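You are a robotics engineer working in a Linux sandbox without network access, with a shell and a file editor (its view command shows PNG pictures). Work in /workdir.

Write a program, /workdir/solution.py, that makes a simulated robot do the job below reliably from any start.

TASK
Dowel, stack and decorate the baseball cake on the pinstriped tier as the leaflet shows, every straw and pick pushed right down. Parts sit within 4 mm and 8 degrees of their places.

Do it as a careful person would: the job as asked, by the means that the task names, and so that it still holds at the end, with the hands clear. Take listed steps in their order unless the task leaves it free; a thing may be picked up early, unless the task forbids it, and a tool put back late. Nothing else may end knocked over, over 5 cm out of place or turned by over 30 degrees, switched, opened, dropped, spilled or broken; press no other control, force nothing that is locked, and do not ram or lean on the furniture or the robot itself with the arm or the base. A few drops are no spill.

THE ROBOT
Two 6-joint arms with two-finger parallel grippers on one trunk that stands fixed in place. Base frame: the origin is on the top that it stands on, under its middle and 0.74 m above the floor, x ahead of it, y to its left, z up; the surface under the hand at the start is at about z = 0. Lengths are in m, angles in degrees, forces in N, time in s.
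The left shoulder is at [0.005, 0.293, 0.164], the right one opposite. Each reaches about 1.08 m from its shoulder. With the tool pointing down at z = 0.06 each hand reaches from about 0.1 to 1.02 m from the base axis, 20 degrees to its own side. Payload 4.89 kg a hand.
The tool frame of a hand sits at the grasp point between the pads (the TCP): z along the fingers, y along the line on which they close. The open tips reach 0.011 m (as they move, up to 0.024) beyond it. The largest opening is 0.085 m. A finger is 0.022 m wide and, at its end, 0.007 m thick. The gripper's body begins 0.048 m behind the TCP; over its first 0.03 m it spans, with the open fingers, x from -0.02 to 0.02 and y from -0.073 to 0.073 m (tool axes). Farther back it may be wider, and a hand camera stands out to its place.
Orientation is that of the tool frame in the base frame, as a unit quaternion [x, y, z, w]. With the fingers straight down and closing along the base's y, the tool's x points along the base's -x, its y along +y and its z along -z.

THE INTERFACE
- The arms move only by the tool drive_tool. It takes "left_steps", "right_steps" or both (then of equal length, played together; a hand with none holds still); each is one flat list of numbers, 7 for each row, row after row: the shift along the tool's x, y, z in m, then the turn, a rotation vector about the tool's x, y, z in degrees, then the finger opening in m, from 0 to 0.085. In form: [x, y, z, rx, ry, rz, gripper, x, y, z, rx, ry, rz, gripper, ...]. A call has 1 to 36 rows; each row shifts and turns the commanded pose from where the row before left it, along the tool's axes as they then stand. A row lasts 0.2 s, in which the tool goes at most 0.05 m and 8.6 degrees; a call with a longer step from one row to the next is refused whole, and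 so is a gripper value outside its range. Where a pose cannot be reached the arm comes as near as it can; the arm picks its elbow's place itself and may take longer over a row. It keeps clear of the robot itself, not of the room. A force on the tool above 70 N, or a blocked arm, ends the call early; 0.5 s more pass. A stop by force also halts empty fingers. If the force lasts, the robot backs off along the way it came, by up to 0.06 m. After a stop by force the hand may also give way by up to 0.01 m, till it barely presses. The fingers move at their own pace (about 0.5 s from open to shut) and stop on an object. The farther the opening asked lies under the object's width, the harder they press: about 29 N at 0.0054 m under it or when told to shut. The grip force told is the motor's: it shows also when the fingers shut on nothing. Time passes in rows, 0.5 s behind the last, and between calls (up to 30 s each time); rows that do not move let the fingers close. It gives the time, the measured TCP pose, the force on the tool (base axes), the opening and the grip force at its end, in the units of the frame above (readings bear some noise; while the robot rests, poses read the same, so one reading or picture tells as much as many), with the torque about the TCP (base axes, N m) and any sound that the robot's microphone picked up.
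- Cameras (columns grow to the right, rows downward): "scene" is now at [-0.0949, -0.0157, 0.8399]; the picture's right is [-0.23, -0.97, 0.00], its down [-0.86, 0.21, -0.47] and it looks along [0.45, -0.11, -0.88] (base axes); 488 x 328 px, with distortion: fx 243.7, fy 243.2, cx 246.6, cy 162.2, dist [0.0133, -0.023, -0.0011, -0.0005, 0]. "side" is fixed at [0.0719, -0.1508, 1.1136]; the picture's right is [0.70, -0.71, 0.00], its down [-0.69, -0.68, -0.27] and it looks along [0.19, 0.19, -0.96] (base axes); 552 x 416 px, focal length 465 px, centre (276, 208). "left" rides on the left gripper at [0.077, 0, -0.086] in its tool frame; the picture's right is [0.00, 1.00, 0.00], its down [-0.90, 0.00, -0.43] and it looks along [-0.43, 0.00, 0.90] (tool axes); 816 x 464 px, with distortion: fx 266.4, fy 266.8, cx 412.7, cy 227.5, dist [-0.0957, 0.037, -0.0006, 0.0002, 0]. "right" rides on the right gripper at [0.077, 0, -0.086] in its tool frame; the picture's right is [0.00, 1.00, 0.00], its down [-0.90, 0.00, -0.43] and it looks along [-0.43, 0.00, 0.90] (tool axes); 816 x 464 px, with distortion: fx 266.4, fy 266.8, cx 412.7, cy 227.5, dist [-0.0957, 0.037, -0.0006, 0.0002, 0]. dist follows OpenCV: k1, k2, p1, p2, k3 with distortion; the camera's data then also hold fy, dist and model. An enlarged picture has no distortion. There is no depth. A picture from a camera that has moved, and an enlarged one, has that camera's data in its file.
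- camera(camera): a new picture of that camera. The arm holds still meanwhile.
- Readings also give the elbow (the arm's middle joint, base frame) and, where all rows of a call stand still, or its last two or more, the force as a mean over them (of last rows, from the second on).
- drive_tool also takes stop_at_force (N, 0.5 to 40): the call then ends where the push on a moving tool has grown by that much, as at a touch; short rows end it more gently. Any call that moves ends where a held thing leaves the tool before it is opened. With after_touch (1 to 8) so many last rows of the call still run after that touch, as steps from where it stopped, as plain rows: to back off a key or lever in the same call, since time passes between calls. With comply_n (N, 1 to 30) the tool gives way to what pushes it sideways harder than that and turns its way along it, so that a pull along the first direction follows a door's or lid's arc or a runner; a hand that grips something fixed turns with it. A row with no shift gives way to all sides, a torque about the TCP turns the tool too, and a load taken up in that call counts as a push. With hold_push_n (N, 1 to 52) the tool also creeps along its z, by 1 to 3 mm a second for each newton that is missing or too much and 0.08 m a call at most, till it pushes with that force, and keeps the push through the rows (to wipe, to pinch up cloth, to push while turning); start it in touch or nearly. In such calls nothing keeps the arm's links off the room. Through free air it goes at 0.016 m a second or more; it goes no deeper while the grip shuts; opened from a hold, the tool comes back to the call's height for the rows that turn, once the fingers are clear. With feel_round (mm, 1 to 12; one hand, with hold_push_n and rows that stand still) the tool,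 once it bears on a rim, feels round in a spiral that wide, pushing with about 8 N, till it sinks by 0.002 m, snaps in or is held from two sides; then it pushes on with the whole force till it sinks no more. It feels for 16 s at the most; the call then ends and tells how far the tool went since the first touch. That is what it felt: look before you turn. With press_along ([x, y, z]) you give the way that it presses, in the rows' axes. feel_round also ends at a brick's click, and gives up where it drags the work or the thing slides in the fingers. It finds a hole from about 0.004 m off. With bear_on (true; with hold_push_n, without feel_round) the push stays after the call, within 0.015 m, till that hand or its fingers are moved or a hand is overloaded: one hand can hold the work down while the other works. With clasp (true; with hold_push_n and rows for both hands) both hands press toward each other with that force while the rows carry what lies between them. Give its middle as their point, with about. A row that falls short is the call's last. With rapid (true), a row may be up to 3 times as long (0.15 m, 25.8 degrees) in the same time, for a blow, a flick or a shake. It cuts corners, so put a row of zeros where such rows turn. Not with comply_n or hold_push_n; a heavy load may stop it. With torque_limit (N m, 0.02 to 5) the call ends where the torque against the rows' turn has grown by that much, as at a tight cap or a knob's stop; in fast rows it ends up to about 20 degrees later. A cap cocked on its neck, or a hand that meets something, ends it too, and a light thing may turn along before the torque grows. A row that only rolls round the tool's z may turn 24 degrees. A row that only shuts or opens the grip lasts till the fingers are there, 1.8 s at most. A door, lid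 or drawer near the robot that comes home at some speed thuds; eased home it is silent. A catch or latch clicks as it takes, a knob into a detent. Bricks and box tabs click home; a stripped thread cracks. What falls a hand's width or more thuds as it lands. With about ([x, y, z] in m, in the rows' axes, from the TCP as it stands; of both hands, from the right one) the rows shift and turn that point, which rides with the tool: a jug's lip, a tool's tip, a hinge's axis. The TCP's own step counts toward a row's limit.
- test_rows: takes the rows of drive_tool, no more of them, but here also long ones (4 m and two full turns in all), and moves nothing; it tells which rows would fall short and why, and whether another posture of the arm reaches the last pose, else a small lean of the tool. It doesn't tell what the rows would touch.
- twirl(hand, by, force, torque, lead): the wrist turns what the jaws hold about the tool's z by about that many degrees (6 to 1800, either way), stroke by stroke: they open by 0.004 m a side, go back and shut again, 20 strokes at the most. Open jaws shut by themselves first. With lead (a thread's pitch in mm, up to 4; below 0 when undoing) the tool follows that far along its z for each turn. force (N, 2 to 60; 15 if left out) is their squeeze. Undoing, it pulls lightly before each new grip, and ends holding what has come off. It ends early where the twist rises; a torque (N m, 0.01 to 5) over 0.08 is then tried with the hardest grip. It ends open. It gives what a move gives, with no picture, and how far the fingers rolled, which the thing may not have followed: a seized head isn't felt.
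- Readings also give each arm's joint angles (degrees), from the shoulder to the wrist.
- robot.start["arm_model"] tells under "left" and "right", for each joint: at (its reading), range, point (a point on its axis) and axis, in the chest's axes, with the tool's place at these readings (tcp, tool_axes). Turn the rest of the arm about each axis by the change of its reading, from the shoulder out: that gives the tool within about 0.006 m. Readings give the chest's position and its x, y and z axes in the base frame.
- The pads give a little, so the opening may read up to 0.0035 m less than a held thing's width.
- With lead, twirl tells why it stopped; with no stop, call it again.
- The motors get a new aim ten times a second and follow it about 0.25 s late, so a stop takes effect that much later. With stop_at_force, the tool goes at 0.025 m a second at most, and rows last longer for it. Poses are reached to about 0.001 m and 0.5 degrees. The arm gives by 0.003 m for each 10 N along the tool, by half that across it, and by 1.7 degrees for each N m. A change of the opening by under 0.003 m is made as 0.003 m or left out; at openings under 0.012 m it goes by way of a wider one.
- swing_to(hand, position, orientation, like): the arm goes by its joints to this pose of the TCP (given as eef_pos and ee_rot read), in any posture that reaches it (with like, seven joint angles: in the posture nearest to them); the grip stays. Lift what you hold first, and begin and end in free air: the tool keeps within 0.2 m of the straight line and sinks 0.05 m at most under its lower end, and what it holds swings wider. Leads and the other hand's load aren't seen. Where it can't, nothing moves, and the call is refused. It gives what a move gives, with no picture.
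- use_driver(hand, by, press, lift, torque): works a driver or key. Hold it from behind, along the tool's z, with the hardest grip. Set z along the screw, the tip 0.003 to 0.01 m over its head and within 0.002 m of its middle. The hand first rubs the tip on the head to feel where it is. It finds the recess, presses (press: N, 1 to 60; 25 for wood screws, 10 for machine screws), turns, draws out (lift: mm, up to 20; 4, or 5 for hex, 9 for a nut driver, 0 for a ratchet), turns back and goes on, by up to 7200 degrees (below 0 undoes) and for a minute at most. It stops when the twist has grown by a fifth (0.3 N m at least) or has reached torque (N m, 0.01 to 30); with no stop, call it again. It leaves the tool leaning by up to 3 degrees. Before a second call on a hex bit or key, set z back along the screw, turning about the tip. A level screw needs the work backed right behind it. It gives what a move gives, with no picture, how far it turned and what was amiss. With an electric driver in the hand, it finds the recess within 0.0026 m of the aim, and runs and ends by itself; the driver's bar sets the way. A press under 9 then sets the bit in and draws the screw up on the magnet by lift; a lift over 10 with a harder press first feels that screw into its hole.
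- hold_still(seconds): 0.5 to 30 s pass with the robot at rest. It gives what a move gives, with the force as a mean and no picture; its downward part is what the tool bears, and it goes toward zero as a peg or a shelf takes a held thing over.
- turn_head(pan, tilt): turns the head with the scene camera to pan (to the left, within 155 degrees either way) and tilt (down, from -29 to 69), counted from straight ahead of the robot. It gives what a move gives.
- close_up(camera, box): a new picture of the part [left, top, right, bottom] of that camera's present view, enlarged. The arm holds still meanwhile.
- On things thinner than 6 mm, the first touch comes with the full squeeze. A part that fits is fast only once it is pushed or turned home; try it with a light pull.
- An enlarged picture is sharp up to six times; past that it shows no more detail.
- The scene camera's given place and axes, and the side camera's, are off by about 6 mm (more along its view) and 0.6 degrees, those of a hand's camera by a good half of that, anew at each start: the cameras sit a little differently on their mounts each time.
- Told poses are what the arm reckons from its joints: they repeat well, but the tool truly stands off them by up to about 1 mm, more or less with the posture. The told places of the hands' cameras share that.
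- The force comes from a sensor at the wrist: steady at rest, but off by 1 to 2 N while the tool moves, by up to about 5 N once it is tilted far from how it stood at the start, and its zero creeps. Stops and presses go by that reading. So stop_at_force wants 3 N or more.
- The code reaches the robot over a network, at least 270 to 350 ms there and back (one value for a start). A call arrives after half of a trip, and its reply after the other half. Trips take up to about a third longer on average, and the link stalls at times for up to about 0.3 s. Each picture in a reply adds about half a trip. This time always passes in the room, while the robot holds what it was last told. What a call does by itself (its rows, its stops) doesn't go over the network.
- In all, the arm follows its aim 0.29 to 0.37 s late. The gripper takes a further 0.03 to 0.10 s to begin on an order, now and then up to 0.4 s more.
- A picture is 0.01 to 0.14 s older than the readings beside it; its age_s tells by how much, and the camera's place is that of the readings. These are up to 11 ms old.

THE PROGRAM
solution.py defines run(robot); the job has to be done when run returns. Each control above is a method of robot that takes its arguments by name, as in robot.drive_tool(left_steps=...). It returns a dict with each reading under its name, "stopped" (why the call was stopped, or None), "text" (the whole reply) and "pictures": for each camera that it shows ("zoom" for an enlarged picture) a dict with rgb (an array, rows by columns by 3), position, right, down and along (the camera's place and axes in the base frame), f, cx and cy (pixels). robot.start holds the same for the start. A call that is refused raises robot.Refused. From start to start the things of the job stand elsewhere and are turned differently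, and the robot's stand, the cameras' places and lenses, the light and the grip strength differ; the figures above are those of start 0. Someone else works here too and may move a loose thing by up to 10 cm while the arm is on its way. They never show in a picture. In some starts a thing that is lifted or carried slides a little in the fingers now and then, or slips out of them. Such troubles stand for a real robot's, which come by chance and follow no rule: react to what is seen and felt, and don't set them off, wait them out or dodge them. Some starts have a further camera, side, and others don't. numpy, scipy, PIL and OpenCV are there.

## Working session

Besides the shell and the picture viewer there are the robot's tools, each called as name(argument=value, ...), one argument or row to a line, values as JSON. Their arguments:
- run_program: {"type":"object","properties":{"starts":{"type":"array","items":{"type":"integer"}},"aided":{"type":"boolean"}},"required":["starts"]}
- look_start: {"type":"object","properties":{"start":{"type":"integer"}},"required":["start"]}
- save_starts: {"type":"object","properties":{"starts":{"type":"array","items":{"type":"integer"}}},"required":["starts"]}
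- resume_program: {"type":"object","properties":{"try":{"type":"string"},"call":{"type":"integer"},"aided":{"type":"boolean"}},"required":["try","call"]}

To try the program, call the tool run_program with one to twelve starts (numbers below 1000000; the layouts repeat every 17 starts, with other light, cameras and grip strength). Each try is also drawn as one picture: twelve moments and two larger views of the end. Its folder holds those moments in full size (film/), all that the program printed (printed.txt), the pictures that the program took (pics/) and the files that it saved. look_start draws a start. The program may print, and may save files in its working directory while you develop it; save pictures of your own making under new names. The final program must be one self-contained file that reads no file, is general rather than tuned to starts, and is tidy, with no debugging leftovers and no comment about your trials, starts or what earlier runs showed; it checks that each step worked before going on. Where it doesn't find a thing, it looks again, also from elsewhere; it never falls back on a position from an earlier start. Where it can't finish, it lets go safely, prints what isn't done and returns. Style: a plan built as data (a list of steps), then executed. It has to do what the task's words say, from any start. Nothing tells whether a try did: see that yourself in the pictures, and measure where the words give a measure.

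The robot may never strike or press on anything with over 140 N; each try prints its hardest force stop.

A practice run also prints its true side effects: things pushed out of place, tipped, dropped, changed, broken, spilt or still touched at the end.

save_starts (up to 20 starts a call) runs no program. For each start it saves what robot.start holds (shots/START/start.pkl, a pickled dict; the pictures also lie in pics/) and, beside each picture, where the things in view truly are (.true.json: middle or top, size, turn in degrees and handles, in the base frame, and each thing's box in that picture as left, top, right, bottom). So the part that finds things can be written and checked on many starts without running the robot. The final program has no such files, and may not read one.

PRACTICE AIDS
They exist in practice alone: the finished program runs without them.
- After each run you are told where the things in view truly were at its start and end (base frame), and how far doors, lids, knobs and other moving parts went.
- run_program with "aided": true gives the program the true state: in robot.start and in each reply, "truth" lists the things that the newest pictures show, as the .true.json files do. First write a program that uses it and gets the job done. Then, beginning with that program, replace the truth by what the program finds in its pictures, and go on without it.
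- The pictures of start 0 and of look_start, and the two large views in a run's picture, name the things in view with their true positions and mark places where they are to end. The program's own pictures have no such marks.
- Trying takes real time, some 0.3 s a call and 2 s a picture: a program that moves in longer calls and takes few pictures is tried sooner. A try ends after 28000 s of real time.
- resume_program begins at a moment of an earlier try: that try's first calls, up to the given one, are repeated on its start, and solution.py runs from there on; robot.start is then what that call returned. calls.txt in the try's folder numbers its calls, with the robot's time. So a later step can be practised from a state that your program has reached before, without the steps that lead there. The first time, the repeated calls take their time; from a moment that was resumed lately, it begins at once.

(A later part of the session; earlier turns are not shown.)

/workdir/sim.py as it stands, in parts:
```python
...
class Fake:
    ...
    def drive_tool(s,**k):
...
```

run_program(
  starts=[36,42,43,44,47,49,50,51,52,53,54,55],
  aided=true,
)

```text
start 36: the program ran to its end; ended at 1149 s after 448 calls; force stops 0; side effects: none; picture: runs/041_start36/film.png
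truly, at the start (base frame, m): pinstriped tier middle [0.353, -0.121, 0.054], turned -93.0 degrees; grass tier middle [0.44, 0.161, 0.031], turned -83.0 degrees; baseball tier middle [0.45, -0.379, 0.039], turned 57.0 degrees; long dowel straw middle [0.27, 0.053, 0.067], turned 94.0 degrees; long dowel straw middle [0.31, 0.148, 0.067], turned 94.0 degrees; long dowel straw middle [0.313, 0.102, 0.067], turned 94.0 degrees; long dowel straw middle [0.316, 0.056, 0.067], turned 94.0 degrees; short dowel straw middle [0.261, 0.191, 0.049], turned 94.0 degrees; short dowel straw middle [0.264, 0.145, 0.049], turned 94.0 degrees; short dowel straw middle [0.267, 0.099, 0.049], turned 94.0 degrees; centre rod middle [0.306, 0.194, 0.099], turned 94.0 degrees; bat candle middle [0.209, -0.34, 0.063], turned 106.0 degrees; bat candle middle [0.222, -0.384, 0.063], turned 106.0 degrees; bat candle middle [0.235, -0.429, 0.063], turned 106.0 degrees; bat candle middle [0.247, -0.473, 0.063], turned 106.0 degrees; bat candle middle [0.266, -0.372, 0.063], turned 106.0 degrees
truly, at the end (base frame, m): pinstriped tier middle [0.353, -0.121, 0.054], turned -93.0 degrees; grass tier middle [0.353, -0.121, 0.138], turned -93.0 degrees; baseball tier middle [0.352, -0.12, 0.208], turned -95.0 degrees; long dowel straw middle [0.382, -0.152, 0.059], turned 78.0 degrees; long dowel straw middle [0.325, -0.089, 0.059], turned 73.0 degrees; long dowel straw middle [0.321, -0.149, 0.059], turned 72.0 degrees; long dowel straw middle [0.385, -0.092, 0.059], turned 74.0 degrees; short dowel straw middle [0.384, -0.122, 0.14], turned 91.0 degrees; short dowel straw middle [0.339, -0.092, 0.14], turned 99.0 degrees; short dowel straw middle [0.335, -0.147, 0.14], turned 80.0 degrees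; centre rod middle [0.353, -0.121, 0.106], turned 59.0 degrees; bat candle middle [0.278, -0.162, 0.128], turned -74.0 degrees; bat candle middle [0.267, -0.115, 0.128], turned -144.0 degrees; bat candle middle [0.283, -0.071, 0.128], turned 166.0 degrees; bat candle middle [0.311, -0.196, 0.128], turned -14.0 degrees; bat candle middle [0.32, -0.043, 0.128], turned 96.0 degrees
ball: the ball has slipped out
ball: the ball is not where it was
done

start 42: the program ran to its end; ended at 1034 s after 396 calls; force stops 0; side effects: pennant red broken; picture: runs/041_start42/film.png
truly, at the start (base frame, m): pinstriped tier middle [0.369, -0.425, 0.054], turned -89.0 degrees; grass tier middle [0.428, -0.161, 0.031], turned -80.0 degrees; baseball tier middle [0.439, -0.676, 0.039], turned 46.0 degrees; long dowel straw middle [0.264, -0.253, 0.067], turned 94.0 degrees; long dowel straw middle [0.304, -0.158, 0.067], turned 94.0 degrees; long dowel straw middle [0.307, -0.204, 0.067], turned 94.0 degrees; long dowel straw middle [0.31, -0.25, 0.067], turned 94.0 degrees; short dowel straw middle [0.255, -0.116, 0.049], turned 94.0 degrees; short dowel straw middle [0.258, -0.161, 0.049], turned 94.0 degrees; short dowel straw middle [0.261, -0.207, 0.049], turned 94.0 degrees; centre rod middle [0.3, -0.112, 0.099], turned 94.0 degrees; bat candle middle [0.172, -0.625, 0.063], turned 98.0 degrees; bat candle middle [0.178, -0.671, 0.063], turned 98.0 degrees; bat candle middle [0.184, -0.717, 0.063], turned 98.0 degrees; bat candle middle [0.19, -0.762, 0.063], turned 98.0 degrees; bat candle middle [0.223, -0.665, 0.063], turned 98.0 degrees
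truly, at the end (base frame, m): pinstriped tier middle [0.382, -0.44, 0.054], turned -89.0 degrees; grass tier middle [0.382, -0.438, 0.138], turned -89.0 degrees; baseball tier middle [0.382, -0.438, 0.208], turned -89.0 degrees; long dowel straw middle [0.413, -0.469, 0.059], turned 58.0 degrees; long dowel straw middle [0.351, -0.41, 0.059], turned 50.0 degrees; long dowel straw middle [0.353, -0.471, 0.059], turned 42.0 degrees; long dowel straw middle [0.412, -0.408, 0.059], turned 61.0 degrees; short dowel straw middle [0.413, -0.437, 0.14], turned 59.0 degrees; short dowel straw middle [0.366, -0.411, 0.14], turned 80.0 degrees; short dowel straw middle [0.367, -0.465, 0.14], turned 35.0 degrees; centre rod middle [0.382, -0.439, 0.106], turned 28.0 degrees; bat candle middle [0.297, -0.443, 0.128], turned -114.0 degrees; bat candle middle [0.311, -0.487, 0.128], turned -72.0 degrees; bat candle middle [0.346, -0.518, 0.128], turned -63.0 degrees; bat candle middle [0.343, -0.363, 0.128], turned -152.0 degrees; bat candle middle [0.309, -0.396, 0.128], turned -71.0 degrees
done

start 43: the program ran to its end; ended at 990 s after 383 calls; force stops 0; side effects: none; picture: runs/041_start43/film.png
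truly, at the start (base frame, m): pinstriped tier middle [0.389, -0.124, 0.054], turned -90.0 degrees; grass tier middle [0.433, 0.146, 0.031], turned -93.0 degrees; baseball tier middle [0.566, -0.334, 0.039], turned -18.0 degrees; long dowel straw middle [0.197, 0.059, 0.067], turned 107.0 degrees; long dowel straw middle [0.214, 0.16, 0.067], turned 107.0 degrees; long dowel straw middle [0.227, 0.116, 0.067], turned 107.0 degrees; long dowel straw middle [0.241, 0.072, 0.067], turned 107.0 degrees; short dowel straw middle [0.157, 0.191, 0.049], turned 107.0 degrees; centre rod middle [0.201, 0.204, 0.099], turned 107.0 degrees; bat candle middle [0.289, -0.353, 0.063], turned 84.0 degrees; bat candle middle [0.284, -0.399, 0.063], turned 84.0 degrees; bat candle middle [0.279, -0.445, 0.063], turned 84.0 degrees; bat candle middle [0.274, -0.49, 0.063], turned 84.0 degrees; bat candle middle [0.33, -0.404, 0.063], turned 84.0 degrees; pennant middle [0.338, -0.33, 0.072], turned 84.0 degrees; pennant middle [0.317, -0.523, 0.072], turned -96.0 degrees
truly, at the end (base frame, m): pinstriped tier middle [0.389, -0.124, 0.054], turned -90.0 degrees; grass tier middle [0.389, -0.123, 0.138], turned -90.0 degrees; baseball tier middle [0.389, -0.125, 0.208], turned -88.0 degrees; long dowel straw middle [0.42, -0.155, 0.059], turned 119.0 degrees; long dowel straw middle [0.359, -0.094, 0.059], turned 97.0 degrees; long dowel straw middle [0.358, -0.155, 0.059], turned 101.0 degrees; long dowel straw middle [0.42, -0.094, 0.059], turned 116.0 degrees; short dowel straw middle [0.42, -0.122, 0.14], turned 146.0 degrees; short dowel straw middle [0.374, -0.095, 0.14], turned 146.0 degrees; short dowel straw middle [0.374, -0.149, 0.14], turned 102.0 degrees; centre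 rod middle [0.389, -0.124, 0.106], turned 81.0 degrees; bat candle middle [0.351, -0.202, 0.128], turned 144.0 degrees; bat candle middle [0.316, -0.17, 0.128], turned 94.0 degrees; bat candle middle [0.304, -0.125, 0.128], turned -46.0 degrees; bat candle middle [0.317, -0.079, 0.128], turned -129.0 degrees; bat candle middle [0.351, -0.047, 0.128], turned 104.0 degrees
done

start 44: the program ran to its end; ended at 1086 s after 418 calls; force stops 0; side effects: pennant red broken; picture: runs/041_start44/film.png
truly, at the start (base frame, m): pinstriped tier middle [0.333, -0.119, 0.054], turned 95.0 degrees; grass tier middle [0.362, 0.116, 0.031], turned -82.0 degrees; baseball tier middle [0.465, -0.385, 0.039], turned -29.0 degrees; long dowel straw middle [0.175, 0.063, 0.067], turned 104.0 degrees; long dowel straw middle [0.198, 0.163, 0.067], turned 104.0 degrees; long dowel straw middle [0.209, 0.118, 0.067], turned 104.0 degrees; long dowel straw middle [0.22, 0.073, 0.067], turned 104.0 degrees; short dowel straw middle [0.142, 0.197, 0.049], turned 104.0 degrees; short dowel straw middle [0.153, 0.152, 0.049], turned 104.0 degrees; short dowel straw middle [0.164, 0.107, 0.049], turned 104.0 degrees; centre rod middle [0.187, 0.208, 0.099], turned 104.0 degrees; bat candle middle [0.261, -0.388, 0.063], turned 68.0 degrees; bat candle middle [0.244, -0.431, 0.063], turned 68.0 degrees; bat candle middle [0.226, -0.474, 0.063], turned 68.0 degrees; bat candle middle [0.209, -0.516, 0.063], turned 68.0 degrees; bat candle middle [0.286, -0.449, 0.063], turned 68.0 degrees
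truly, at the end (base frame, m): pinstriped tier middle [0.333, -0.119, 0.054], turned 95.0 degrees; grass tier middle [0.333, -0.118, 0.138], turned -144.0 degrees; baseball tier middle [0.333, -0.119, 0.208], turned 95.0 degrees; long dowel straw middle [0.3, -0.092, 0.059], turned 106.0 degrees; long dowel straw middle [0.366, -0.147, 0.059], turned 84.0 degrees; long dowel straw middle [0.361, -0.085, 0.059], turned 93.0 degrees; long dowel straw middle [0.306, -0.152, 0.059], turned 123.0 degrees; short dowel straw middle [0.351, -0.143, 0.14], turned 122.0 degrees; short dowel straw middle [0.345, -0.09, 0.14], turned 113.0 degrees; short dowel straw middle [0.302, -0.121, 0.14], turned 75.0 degrees; centre rod middle [0.333, -0.119, 0.106], turned 81.0 degrees; bat candle middle [0.364, -0.038, 0.128], turned 149.0 degrees; bat candle middle [0.41, -0.157, 0.128], turned 8.0 degrees; bat candle middle [0.419, -0.111, 0.128], turned 48.0 degrees; bat candle middle [0.402, -0.067, 0.128], turned 148.0 degrees; bat candle middle [0.378, -0.192, 0.128], turned -83.0 degrees
yellow pennant: the hole is not where it was
done

start 47: the program ran to its end; ended at 1051 s after 388 calls; force stops 0; side effects: none; picture: runs/041_start47/film.png
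truly, at the start (base frame, m): pinstriped tier middle [0.266, -0.078, 0.054], turned -86.0 degrees; grass tier middle [0.386, 0.207, 0.031], turned -89.0 degrees; baseball tier middle [0.575, -0.311, 0.039], turned 59.0 degrees; long dowel straw middle [0.133, 0.124, 0.067], turned 69.0 degrees; long dowel straw middle [0.209, 0.193, 0.067], turned 69.0 degrees; long dowel straw middle [0.193, 0.15, 0.067], turned 69.0 degrees; long dowel straw middle [0.176, 0.108, 0.067], turned 69.0 degrees; short dowel straw middle [0.183, 0.253, 0.049], turned 69.0 degrees; short dowel straw middle [0.166, 0.21, 0.049], turned 69.0 degrees; short dowel straw middle [0.15, 0.167, 0.049], turned 69.0 degrees; centre rod middle [0.226, 0.236, 0.099], turned 69.0 degrees; bat candle middle [0.244, -0.295, 0.063], turned 104.0 degrees; bat candle middle [0.255, -0.339, 0.063], turned 104.0 degrees; bat candle middle [0.266, -0.384, 0.063], turned 104.0 degrees; bat candle middle [0.277, -0.429, 0.063], turned 104.0 degrees; bat candle middle [0.299, -0.328, 0.063], turned 104.0 degrees
truly, at the end (base frame, m): pinstriped tier middle [0.265, -0.079, 0.054], turned -86.0 degrees; grass tier middle [0.265, -0.079, 0.138], turned -85.0 degrees; baseball tier middle [0.265, -0.077, 0.208], turned -85.0 degrees; long dowel straw middle [0.293, -0.046, 0.059], turned 75.0 degrees; long dowel straw middle [0.233, -0.05, 0.059], turned 33.0 degrees; long dowel straw middle [0.238, -0.111, 0.059], turned 40.0 degrees; long dowel straw middle [0.298, -0.107, 0.059], turned 48.0 degrees; short dowel straw middle [0.296, -0.077, 0.14], turned 38.0 degrees; short dowel straw middle [0.247, -0.054, 0.14], turned 3.0 degrees; short dowel straw middle [0.251, -0.108, 0.14], turned 72.0 degrees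; centre rod middle [0.265, -0.079, 0.106], turned 27.0 degrees; bat candle middle [0.234, -0.158, 0.128], turned 164.0 degrees; bat candle middle [0.196, -0.13, 0.128], turned 104.0 degrees; bat candle middle [0.18, -0.085, 0.128], turned 124.0 degrees; bat candle middle [0.189, -0.039, 0.128], turned -126.0 degrees; bat candle middle [0.222, -0.004, 0.128], turned 104.0 degrees
done

start 49: the program ran to its end; ended at 1048 s after 391 calls; force stops 0; side effects: none; picture: runs/041_start49/film.png
truly, at the start (base frame, m): pinstriped tier middle [0.384, -0.128, 0.054], turned -94.0 degrees; grass tier middle [0.404, 0.168, 0.031], turned -86.0 degrees; baseball tier middle [0.518, -0.33, 0.039], turned 94.0 degrees; long dowel straw middle [0.16, 0.064, 0.067], turned 85.0 degrees; long dowel straw middle [0.214, 0.152, 0.067], turned 85.0 degrees; long dowel straw middle [0.21, 0.106, 0.067], turned 85.0 degrees; long dowel straw middle [0.206, 0.061, 0.067], turned 85.0 degrees; short dowel straw middle [0.172, 0.202, 0.049], turned 85.0 degrees; short dowel straw middle [0.168, 0.156, 0.049], turned 85.0 degrees; short dowel straw middle [0.164, 0.11, 0.049], turned 85.0 degrees; centre rod middle [0.217, 0.198, 0.099], turned 85.0 degrees; bat candle middle [0.264, -0.359, 0.063], turned 62.0 degrees; bat candle middle [0.242, -0.4, 0.063], turned 62.0 degrees; bat candle middle [0.22, -0.44, 0.063], turned 62.0 degrees; bat candle middle [0.198, -0.481, 0.063], turned 62.0 degrees; bat candle middle [0.282, -0.422, 0.063], turned 62.0 degrees
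truly, at the end (base frame, m): pinstriped tier middle [0.384, -0.128, 0.054], turned -94.0 degrees; grass tier middle [0.384, -0.126, 0.138], turned -94.0 degrees; baseball tier middle [0.384, -0.126, 0.208], turned -94.0 degrees; long dowel straw middle [0.412, -0.161, 0.059], turned 95.0 degrees; long dowel straw middle [0.355, -0.096, 0.059], turned 75.0 degrees; long dowel straw middle [0.351, -0.156, 0.059], turned 79.0 degrees; long dowel straw middle [0.416, -0.1, 0.059], turned 91.0 degrees; short dowel straw middle [0.415, -0.128, 0.14], turned 102.0 degrees; short dowel straw middle [0.37, -0.098, 0.14], turned -9.0 degrees; short dowel straw middle [0.366, -0.151, 0.14], turned 86.0 degrees; centre rod middle [0.384, -0.128, 0.106], turned 59.0 degrees; bat candle middle [0.34, -0.202, 0.128], turned -38.0 degrees; bat candle middle [0.313, -0.077, 0.128], turned 171.0 degrees; bat candle middle [0.307, -0.168, 0.128], turned -158.0 degrees; bat candle middle [0.298, -0.122, 0.128], turned -78.0 degrees; bat candle middle [0.351, -0.048, 0.128], turned 102.0 degrees
done

start 50: the program ran to its end; ended at 1008 s after 396 calls; force stops 0; side effects: pennant red broken; picture: runs/041_start50/film.png
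truly, at the start (base frame, m): pinstriped tier middle [0.34, -0.032, 0.054], turned -90.0 degrees; grass tier middle [0.435, 0.193, 0.031], turned -85.0 degrees; baseball tier middle [0.588, -0.235, 0.039], turned -64.0 degrees; long dowel straw middle [0.182, 0.147, 0.067], turned 86.0 degrees; long dowel straw middle [0.234, 0.235, 0.067], turned 86.0 degrees; long dowel straw middle [0.231, 0.189, 0.067], turned 86.0 degrees; long dowel straw middle [0.228, 0.143, 0.067], turned 86.0 degrees; short dowel straw middle [0.192, 0.284, 0.049], turned 86.0 degrees; short dowel straw middle [0.189, 0.238, 0.049], turned 86.0 degrees; short dowel straw middle [0.185, 0.192, 0.049], turned 86.0 degrees; centre rod middle [0.238, 0.281, 0.099], turned 86.0 degrees; bat candle middle [0.214, -0.277, 0.063], turned 116.0 degrees; bat candle middle [0.235, -0.318, 0.063], turned 116.0 degrees; bat candle middle [0.255, -0.359, 0.063], turned 116.0 degrees; bat candle middle [0.276, -0.4, 0.063], turned 116.0 degrees; bat candle middle [0.276, -0.297, 0.063], turned 116.0 degrees
truly, at the end (base frame, m): pinstriped tier middle [0.339, -0.033, 0.054], turned -90.0 degrees; grass tier middle [0.339, -0.034, 0.138], turned -89.0 degrees; baseball tier middle [0.34, -0.032, 0.208], turned -89.0 degrees; long dowel straw middle [0.369, -0.063, 0.059], turned 87.0 degrees; long dowel straw middle [0.308, -0.002, 0.059], turned 58.0 degrees; long dowel straw middle [0.308, -0.063, 0.059], turned 65.0 degrees; long dowel straw middle [0.369, -0.002, 0.059], turned 83.0 degrees; short dowel straw middle [0.37, -0.034, 0.14], turned -25.0 degrees; short dowel straw middle [0.323, -0.008, 0.14], turned 103.0 degrees; short dowel straw middle [0.324, -0.062, 0.14], turned 77.0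 degrees; centre rod middle [0.339, -0.033, 0.106], turned 44.0 degrees; bat candle middle [0.265, 0.013, 0.128], turned -173.0 degrees; bat candle middle [0.252, -0.033, 0.128], turned -134.0 degrees; bat candle middle [0.266, -0.078, 0.128], turned -174.0 degrees; bat candle middle [0.301, -0.11, 0.128], turned -174.0 degrees; bat candle middle [0.301, 0.045, 0.128], turned 96.0 degrees
done

start 51: the program ran to its end; ended at 966 s after 393 calls; force stops 0; side effects: pennant red broken; picture: runs/041_start51/film.png
truly, at the start (base frame, m): pinstriped tier middle [0.359, -0.081, 0.054], turned -88.0 degrees; grass tier middle [0.398, 0.171, 0.031], turned -90.0 degrees; baseball tier middle [0.427, -0.385, 0.039], turned -58.0 degrees; long dowel straw middle [0.157, 0.104, 0.067], turned 93.0 degrees; long dowel straw middle [0.197, 0.199, 0.067], turned 93.0 degrees; long dowel straw middle [0.2, 0.153, 0.067], turned 93.0 degrees; long dowel straw middle [0.203, 0.107, 0.067], turned 93.0 degrees; short dowel straw middle [0.148, 0.242, 0.049], turned 93.0 degrees; short dowel straw middle [0.151, 0.196, 0.049], turned 93.0 degrees; short dowel straw middle [0.154, 0.15, 0.049], turned 93.0 degrees; centre rod middle [0.194, 0.245, 0.099], turned 93.0 degrees; bat candle middle [0.159, -0.284, 0.063], turned 118.0 degrees; bat candle middle [0.181, -0.325, 0.063], turned 118.0 degrees; bat candle middle [0.202, -0.365, 0.063], turned 118.0 degrees; bat candle middle [0.224, -0.406, 0.063], turned 118.0 degrees; bat candle middle [0.221, -0.303, 0.063], turned 118.0 degrees
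truly, at the end (base frame, m): pinstriped tier middle [0.358, -0.081, 0.054], turned -88.0 degrees; grass tier middle [0.359, -0.081, 0.138], turned -88.0 degrees; baseball tier middle [0.357, -0.08, 0.208], turned -89.0 degrees; long dowel straw middle [0.389, -0.11, 0.059], turned 96.0 degrees; long dowel straw middle [0.326, -0.051, 0.059], turned 80.0 degrees; long dowel straw middle [0.328, -0.111, 0.059], turned 80.0 degrees; long dowel straw middle [0.387, -0.05, 0.059], turned 97.0 degrees; short dowel straw middle [0.391, -0.08, 0.14], turned 80.0 degrees; short dowel straw middle [0.343, -0.055, 0.14], turned 120.0 degrees; short dowel straw middle [0.345, -0.109, 0.14], turned 102.0 degrees; centre rod middle [0.358, -0.081, 0.106], turned 58.0 degrees; bat candle middle [0.322, -0.159, 0.128], turned -172.0 degrees; bat candle middle [0.286, -0.129, 0.128], turned -72.0 degrees; bat candle middle [0.272, -0.085, 0.128], turned -53.0 degrees; bat candle middle [0.283, -0.038, 0.128], turned -133.0 degrees; bat candle middle [0.318, -0.004, 0.128], turned 109.0 degrees
done

start 52: the program ran to its end; ended at 1044 s after 411 calls; force stops 0; side effects: pennant red broken; picture: runs/041_start52/film.png
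truly, at the start (base frame, m): pinstriped tier middle [0.329, -0.012, 0.054], turned -91.0 degrees; grass tier middle [0.416, 0.222, 0.031], turned -84.0 degrees; baseball tier middle [0.577, -0.231, 0.039], turned -160.0 degrees; long dowel straw middle [0.234, 0.173, 0.067], turned 93.0 degrees; long dowel straw middle [0.276, 0.267, 0.067], turned 93.0 degrees; long dowel straw middle [0.278, 0.221, 0.067], turned 93.0 degrees; long dowel straw middle [0.28, 0.175, 0.067], turned 93.0 degrees; short dowel straw middle [0.228, 0.311, 0.049], turned 93.0 degrees; short dowel straw middle [0.23, 0.265, 0.049], turned 93.0 degrees; short dowel straw middle [0.232, 0.219, 0.049], turned 93.0 degrees; centre rod middle [0.274, 0.313, 0.099], turned 93.0 degrees; bat candle middle [0.266, -0.213, 0.063], turned 61.0 degrees; bat candle middle [0.244, -0.253, 0.063], turned 61.0 degrees; bat candle middle [0.221, -0.294, 0.063], turned 61.0 degrees; bat candle middle [0.199, -0.334, 0.063], turned 61.0 degrees; bat candle middle [0.284, -0.275, 0.063], turned 61.0 degrees
truly, at the end (base frame, m): pinstriped tier middle [0.328, -0.012, 0.053], turned -91.0 degrees; grass tier middle [0.329, -0.014, 0.138], turned -92.0 degrees; baseball tier middle [0.329, -0.011, 0.208], turned -90.0 degrees; long dowel straw middle [0.358, -0.043, 0.059], turned 83.0 degrees; long dowel straw middle [0.298, 0.018, 0.059], turned 59.0 degrees; long dowel straw middle [0.297, -0.042, 0.059], turned 58.0 degrees; long dowel straw middle [0.359, 0.018, 0.059], turned 79.0 degrees; short dowel straw middle [0.36, -0.015, 0.14], turned 39.0 degrees; short dowel straw middle [0.314, 0.014, 0.14], turned 97.0 degrees; short dowel straw middle [0.313, -0.04, 0.14], turned 65.0 degrees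; centre rod middle [0.328, -0.013, 0.106], turned 44.0 degrees; bat candle middle [0.291, 0.065, 0.128], turned 161.0 degrees; bat candle middle [0.256, 0.035, 0.128], turned -9.0 degrees; bat candle middle [0.254, -0.056, 0.128], turned -108.0 degrees; bat candle middle [0.242, -0.011, 0.128], turned 111.0 degrees; bat candle middle [0.289, -0.089, 0.128], turned 92.0 degrees
red pennant: the red pennant has slipped out
red pennant: the red pennant has slipped out
red pennant: the red pennant is not where it was
red pennant: the red pennant is not where it was
not done: red pennant

start 53: the program ran to its end; ended at 560 s after 170 calls; force stops 0; side effects: none; picture: runs/041_start53/film.png
truly, at the start (base frame, m): pinstriped tier middle [0.353, -0.121, 0.054], turned -93.0 degrees; grass tier middle [0.44, 0.161, 0.031], turned -83.0 degrees; baseball tier middle [0.45, -0.379, 0.039], turned 57.0 degrees; long dowel straw middle [0.27, 0.053, 0.067], turned 94.0 degrees; long dowel straw middle [0.31, 0.148, 0.067], turned 94.0 degrees; long dowel straw middle [0.313, 0.102, 0.067], turned 94.0 degrees; long dowel straw middle [0.316, 0.056, 0.067], turned 94.0 degrees; short dowel straw middle [0.261, 0.191, 0.049], turned 94.0 degrees; short dowel straw middle [0.264, 0.145, 0.049], turned 94.0 degrees; short dowel straw middle [0.267, 0.099, 0.049], turned 94.0 degrees; centre rod middle [0.306, 0.194, 0.099], turned 94.0 degrees; bat candle middle [0.209, -0.34, 0.063], turned 106.0 degrees; bat candle middle [0.222, -0.384, 0.063], turned 106.0 degrees; bat candle middle [0.235, -0.429, 0.063], turned 106.0 degrees; bat candle middle [0.247, -0.473, 0.063], turned 106.0 degrees; bat candle middle [0.266, -0.372, 0.063],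 turned 106.0 degrees
truly, at the end (base frame, m): pinstriped tier middle [0.353, -0.121, 0.054], turned -93.0 degrees; grass tier middle [0.441, 0.187, 0.031], turned -71.0 degrees; baseball tier middle [0.45, -0.379, 0.039], turned 57.0 degrees; long dowel straw middle [0.382, -0.153, 0.059], turned 84.0 degrees; long dowel straw middle [0.325, -0.088, 0.059], turned 72.0 degrees; long dowel straw middle [0.321, -0.149, 0.059], turned 74.0 degrees; long dowel straw middle [0.385, -0.092, 0.059], turned 84.0 degrees; short dowel straw middle [0.261, 0.191, 0.049], turned 94.0 degrees; short dowel straw middle [0.264, 0.145, 0.049], turned 94.0 degrees; short dowel straw middle [0.267, 0.099, 0.049], turned 94.0 degrees; centre rod middle [0.353, -0.12, 0.106], turned 64.0 degrees; bat candle middle [0.209, -0.34, 0.063], turned 106.0 degrees; bat candle middle [0.222, -0.384, 0.063], turned 106.0 degrees; bat candle middle [0.235, -0.429, 0.063], turned 106.0 degrees; bat candle middle [0.247, -0.473, 0.063], turned 106.0 degrees; bat candle middle [0.266, -0.372, 0.063], turned 106.0 degrees
grass tier: the grass tier has slipped out
grass tier: the hands cannot both get at the grass tier
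grass tier: the hands cannot both get at the grass tier
grass tier: the hands cannot both get at the grass tier
grass tier: the hands cannot both get at the grass tier
grass tier: the hands cannot both get at the grass tier
grass tier: the hands cannot both get at the grass tier
grass tier: the hands cannot both get at the grass tier
not done: grass tier, short straw 1, short straw 2, short straw 3, ball, candle 1, candle 2, candle 3, candle 4, candle 5, red pennant, yellow pennant, star

start 54: the program ran to its end; ended at 1061 s after 395 calls; force stops 0; side effects: none; picture: runs/041_start54/film.png
truly, at the start (base frame, m): pinstriped tier middle [0.362, -0.035, 0.054], turned -91.0 degrees; grass tier middle [0.345, 0.267, 0.031], turned -91.0 degrees; baseball tier middle [0.373, -0.253, 0.039], turned 93.0 degrees; long dowel straw middle [0.151, 0.171, 0.067], turned 80.0 degrees; long dowel straw middle [0.212, 0.254, 0.067], turned 80.0 degrees; long dowel straw middle [0.204, 0.208, 0.067], turned 80.0 degrees; long dowel straw middle [0.196, 0.163, 0.067], turned 80.0 degrees; short dowel straw middle [0.174, 0.307, 0.049], turned 80.0 degrees; short dowel straw middle [0.166, 0.262, 0.049], turned 80.0 degrees; short dowel straw middle [0.159, 0.216, 0.049], turned 80.0 degrees; centre rod middle [0.22, 0.299, 0.099], turned 80.0 degrees; bat candle middle [0.177, -0.244, 0.063], turned 102.0 degrees; bat candle middle [0.186, -0.289, 0.063], turned 102.0 degrees; bat candle middle [0.196, -0.334, 0.063], turned 102.0 degrees; bat candle middle [0.205, -0.379, 0.063], turned 102.0 degrees; bat candle middle [0.231, -0.28, 0.063], turned 102.0 degrees
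truly, at the end (base frame, m): pinstriped tier middle [0.362, -0.035, 0.054], turned -91.0 degrees; grass tier middle [0.361, -0.036, 0.138], turned -90.0 degrees; baseball tier middle [0.362, -0.034, 0.208], turned -95.0 degrees; long dowel straw middle [0.392, -0.066, 0.059], turned 83.0 degrees; long dowel straw middle [0.333, -0.004, 0.059], turned 55.0 degrees; long dowel straw middle [0.332, -0.065, 0.059], turned 54.0 degrees; long dowel straw middle [0.393, -0.005, 0.059], turned 72.0 degrees; short dowel straw middle [0.393, -0.036, 0.14], turned -56.0 degrees; short dowel straw middle [0.346, -0.009, 0.14], turned 93.0 degrees; short dowel straw middle [0.346, -0.063, 0.14], turned 71.0 degrees; centre rod middle [0.362, -0.035, 0.106], turned 18.0 degrees; bat candle middle [0.323, -0.111, 0.128], turned 172.0 degrees; bat candle middle [0.29, 0.012, 0.128], turned -8.0 degrees; bat candle middle [0.288, -0.079, 0.128], turned -169.0 degrees; bat candle middle [0.278, -0.034, 0.128], turned -58.0 degrees; bat candle middle [0.326, 0.043, 0.128], turned 101.0 degrees
done

start 55: the program ran to its end; ended at 591 s after 178 calls; force stops 0; side effects: none; picture: runs/041_start55/film.png
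truly, at the start (base frame, m): pinstriped tier middle [0.315, -0.429, 0.054], turned -94.0 degrees; grass tier middle [0.431, -0.18, 0.031], turned -86.0 degrees; baseball tier middle [0.369, -0.666, 0.039], turned -27.0 degrees; long dowel straw middle [0.26, -0.231, 0.067], turned 90.0 degrees; long dowel straw middle [0.306, -0.139, 0.067], turned 90.0 degrees; long dowel straw middle [0.306, -0.185, 0.067], turned 90.0 degrees; long dowel straw middle [0.306, -0.231, 0.067], turned 90.0 degrees; short dowel straw middle [0.26, -0.093, 0.049], turned 90.0 degrees; short dowel straw middle [0.26, -0.139, 0.049], turned 90.0 degrees; short dowel straw middle [0.26, -0.185, 0.049], turned 90.0 degrees; centre rod middle [0.306, -0.093, 0.099], turned 90.0 degrees; bat candle middle [0.189, -0.653, 0.063], turned 86.0 degrees; bat candle middle [0.185, -0.698, 0.063], turned 86.0 degrees; bat candle middle [0.182, -0.744, 0.063], turned 86.0 degrees; bat candle middle [0.178, -0.79, 0.063], turned 86.0 degrees; bat candle middle [0.231, -0.702, 0.063], turned 86.0 degrees
truly, at the end (base frame, m): pinstriped tier middle [0.391, -0.477, 0.054], turned -94.0 degrees; grass tier middle [0.408, -0.226, 0.031], turned -85.0 degrees; baseball tier middle [0.369, -0.666, 0.039], turned -27.0 degrees; long dowel straw middle [0.419, -0.51, 0.059], turned 32.0 degrees; long dowel straw middle [0.363, -0.445, 0.059], turned 37.0 degrees; long dowel straw middle [0.358, -0.505, 0.059], turned 29.0 degrees; long dowel straw middle [0.423, -0.449, 0.059], turned 53.0 degrees; short dowel straw middle [0.261, -0.093, 0.049], turned 90.0 degrees; short dowel straw middle [0.261, -0.139, 0.049], turned 90.0 degrees; short dowel straw middle [0.261, -0.185, 0.049], turned 90.0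 degrees; centre rod middle [0.39, -0.477, 0.106], turned 20.0 degrees; bat candle middle [0.189, -0.653, 0.063], turned 86.0 degrees; bat candle middle [0.185, -0.698, 0.063], turned 86.0 degrees; bat candle middle [0.182, -0.744, 0.063], turned 86.0 degrees; bat candle middle [0.178, -0.79, 0.063], turned 86.0 degrees; bat candle middle [0.231, -0.702, 0.063], turned 86.0 degrees
grass tier: stopped in row 17 (right hand): the force on the tool changed by as much as was asked; the commanded pose now lies on the row's line, as far along as the tool got
grass tier: the hands cannot both get at the grass tier
grass tier: the hands cannot both get at the grass tier
grass tier: the hands cannot both get at the grass tier
grass tier: the hands cannot both get at the grass tier
grass tier: the hands cannot both get at the grass tier
grass tier: the hands cannot both get at the grass tier
grass tier: the hands cannot both get at the grass tier
not done: grass tier, short straw 1, short straw 2, short straw 3, ball, candle 1, candle 2, candle 3, candle 4, candle 5, red pennant, yellow pennant, star
```

```bash
cd /workdir; for s in 36 42 43 44 47 49 50 51 52 54; do echo -n "$s: "; sed -n '/== red pennant/,$p' runs/041_start$s/log.txt | grep "grip\|==\|TROUBLE\|home" | awk '$2=="=="{printf "| %s ", $3} $2=="grip"{printf "%.1f/%.0f ", $4*1000,$5} $2=="home"{printf "h%s ", $3} $2=="TROUBLE"{printf "TROUBLE "}'; echo; done
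```

```text
36: | red 5.7/4 h24.1 | yellow 5.7/4 h24.3 | star 6.8/18 h22.3 
42: | red 3.9/30 h23.1 | yellow 5.5/6 h23.4 | star 7.6/10 h21.9 
43: | red 5.6/5 h23.7 | yellow 5.6/5 h23.9 | star 7.6/10 h20.9 
44: | red 3.6/30 h23.0 | yellow 5.6/6 h36.2 TROUBLE | yellow 5.6/7 h22.9 | star 6.4/10 h22.4 
47: | red 4.8/18 h23.5 | yellow 5.6/3 5.6/3 5.2/18 h23.5 | star 7.2/10 h22.6 
49: | red 4.8/20 h23.4 | yellow 5.4/4 h23.3 | star 6.8/17 h22.7 
50: | red 3.2/30 h23.4 | yellow 5.6/6 h23.9 | star 5.6/24 h22.1 
51: | red 3.9/22 h23.9 | yellow 5.5/4 h23.6 | star 6.2/19 h22.4 
52: | red 3.2/33 TROUBLE | red 3.2/4 TROUBLE | red TROUBLE | red TROUBLE | yellow 5.8/6 h23.6 | star 4.7/28 h22.8 
54: | red 4.3/25 h24.0 | yellow 5.6/4 h25.8 | star 5.9/20 h22.7 
```

```bash
cd /workdir; for s in 53 55; do echo "--- $s"; sed -n '/== grass tier/,$p' runs/041_start$s/log.txt | cut -c1-175 | head -32; done; echo; grep -B12 -A22 -m1 "ball has slipped" runs/041_start36/log.txt | cut -c1-150
```

```text
--- 53
 280 == grass tier
 286 measure grass 1.0 [0. 2.]
 286 (Side(azimuth=102, lean=-12), Side(azimuth=282, lean=26)) -10.631658695186275
 299 grass [-1.8  0.2  0. ] -0.3
 306 grass [-0.1 -0.5  0. ] -0.2
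 313 carry  [ 0.4384  0.1593 -0.0003] 116.4 [-2.   7.4  0.5] [ 1.9 -7.2  1.6]
 315 carry  [0.4377 0.1593 0.0105] 115.9 [-3.2  8.6 -2.4] [ 2.7 -8.6 -1.7]
 319 carry  [0.4385 0.1595 0.0809] 112.5 [-0.9 -0.7 -0.6] [0.2 0.9 0.9]
 322 carry  [0.4384 0.1597 0.1506] 68.4 [-1.5  5.5  0.6] [ 1.6 -4.7 -0.9]
 327 TROUBLE the grass tier has slipped out
 327 == grass tier
 334 measure base 0.91 [0. 0.]
 338 measure grass 0.99 [ 6. 24.]
 338 room 15 -4.242640687119283 [ 0.015 -0.015  0.   ]
 364 measure grass 0.99 [-2.  2.]
 364 TROUBLE the hands cannot both get at the grass tier
 364 == grass tier
 368 measure base 0.91 [0. 0.]
 371 measure grass 0.99 [-2.  0.]
 371 room 15 -4.242640687119277 [ 0.015 -0.015  0.   ]
 397 measure grass 0.99 [-2.  0.]
 397 TROUBLE the hands cannot both get at the grass tier
 397 == grass tier
 400 measure base 0.91 [0. 0.]
 403 measure grass 1.0 [-2.  2.]
 403 room 15 -4.242640687119285 [ 0.015 -0.015  0.   ]
 428 measure grass 0.99 [-2.  2.]
 428 TROUBLE the hands cannot both get at the grass tier
 428 == grass tier
 432 measure base 0.91 [0. 0.]
 435 measure grass 0.98 [-2.  2.]
 435 room 15 -4.242640687119285 [ 0.015 -0.015  0.   ]
--- 55
 306 == grass tier
 306 room 37 223.99670690464364 [ 0.075 -0.045  0.   ]
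 342 stance left 5.7 6
 369 pushed 0.08640524406693277 [-6.3  4.1  1.7] [ 0.2775 -0.4058  0.0286]
 385 measure base 0.93 [ 2. -4.]
 390 measure grass 0.99 [-2.  2.]
 390 (Side(azimuth=96, lean=-12), Side(azimuth=276, lean=30)) -7.8889735071105065
 403 grass [-0.2  0.1  0. ] 0.1
 414 TROUBLE stopped in row 17 (right hand): the force on the tool changed by as much as was asked; the commanded pose now lies on the row's line, as far along as the tool got
 414 == grass tier
 418 measure base 0.92 [0. 0.]
 427 measure grass 0.15 [-16. -16.]
 431 measure grass 0.99 [0. 0.]
 431 room 8 -4.242640687119289 [-0.015  0.015  0.   ]
 445 measure grass 0.99 [-2.  2.]
 445 TROUBLE the hands cannot both get at the grass tier
 445 == grass tier
 450 measure base 0.92 [0. 0.]
 455 measure grass 1.0 [-2.  2.]
 455 room 8 -4.242640687119281 [-0.015  0.015  0.   ]
 469 measure grass 1.0 [2. 2.]
 469 TROUBLE the hands cannot both get at the grass tier
 469 == grass tier
 474 measure base 0.92 [0. 0.]
 478 measure grass 0.99 [0. 4.]
 478 room 8 -4.242640687119281 [-0.015  0.015  0.   ]
 493 measure grass 0.99 [0. 2.]
 493 TROUBLE the hands cannot both get at the grass tier
 493 == grass tier
 498 measure base 0.92 [0. 0.]
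 502 measure grass 0.99 [2. 2.]
 502 room 8 -4.242640687119281 [-0.015  0.015  0.   ]

 527 tip 0.9 [1.6 0.5] 0.6
 535 entry 3 [-0.1  0.3 -7.8]
 539 home 36.5 False
 543 pride 3.5618755015692915e-18
 543 true shor[0.384, -0.123, 0.14] y91.0 t0 z[0.111, 0.169] [ 0.3849 -0.122   0.169 ]
 543 == ball
 547 measure ball 0.96 [0. 0.]
 551 stance right 0.4 0
 566 rod 0.7 [-1.2  0.   0. ]
 573 ball [-0.1  0.   0. ]
 578 ball [-0.1 -0.2  0. ]
 596 pinch [  0.1  -0.  -28.4] 0.0803 12.3
 602 TROUBLE the ball has slipped out
 602 == ball
 605 measure base 0.99 [0. 0.]
 609 measure ball 0.97 [0. 0.]
 612 measure ball 0.97 [0. 0.]
 612 stance right 0.4 0
 627 rod 0.7 [-2.2 -0.4  0. ]
 634 ball [-0.1  0.1  0. ]
 643 TROUBLE the ball is not where it was
 643 == ball
 646 measure base 0.99 [0. 0.]
 650 measure ball 0.38 [12. 20.]
 654 measure ball 0.96 [0. 0.]
 657 measure ball 0.96 [0. 0.]
 657 stance right 0.5 0
 672 rod 0.69 [-1.4 -0.2  0. ]
 679 ball [ 0.1 -0.2  0. ]
 684 ball [-0.1  0.1  0. ]
 703 pinch [  0.4   0.1 -23.8] 0.0816 14.4
 736 thread False [-0.1  0.1 -8.6] 13.8
 742 seat [ 0.3514 -0.1199  0.1688] 13.5 [ 0.6 -1.1 -2.2]
 749 measure ball 0.95 [0. 0.]
 749 stacked [-0.7178  0.5835] -0.3178901917103758 pins[0.353, -0.121, 0.054] y-93.0 t0 z[0.0, 0.107] base[0.352, -0.12, 0.208] y-95.0 t0 z[0.169, 0.2
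```

```bash
cd /workdir; cat > solution.py <<'E'
import numpy as np
def run(robot):
    def g(rows):
        r=robot.drive_tool(right_steps=[x for dz,o in rows for x in (0,0,dz,0,0,0,o)])
        return r
    def s(r): return '%.1f/%.0f'%(r['right_grip_width']*1000,r['right_grasp_force'])
    out=[]
    for o in (0.008,0.006,0.0055,0.0048,0.0048,0.004,0.003):
        g([(0,0.03)]*2); t=g([(0,0.03)])['time_s']; r=g([(0,o)]*2); out.append('%.1f>%s(%.1fs)'%(o*1000,s(r),r['time_s']-t))
    print('still',*out); out=[]
    for o in (0.006,0.0048,0.004):
        g([(0,0.03)]*2); r=g([(0.0003,o),(-0.0003,o)]); a=s(r); r=g([(0,o)]*3); out.append('%.1f>%s,%s'%(o*1000,a,s(r)))
    print('moving',*out); out=[]
    for o in (0.006,0.0055,0.0048,0.004):
        g([(0,0.03)]*2); a=s(g([(0,0.01)]*2)); r=g([(0,o)]*2); out.append('%s>%.1f>%s'%(a,o*1000,s(r)))
    print('staged',*out); out=[]
    g([(0,0.03)]*2)
    for o in (0.012,0.011,0.010,0.009,0.008,0.007,0.006,0.005,0.004):
        out.append('%.1f>%s'%(o*1000,s(g([(0,o)]*2))))
    print('small',*out)
    print(r['text'][:400] if robot.start['time_s']<0 else '')
E
```

```text
(no output)
```

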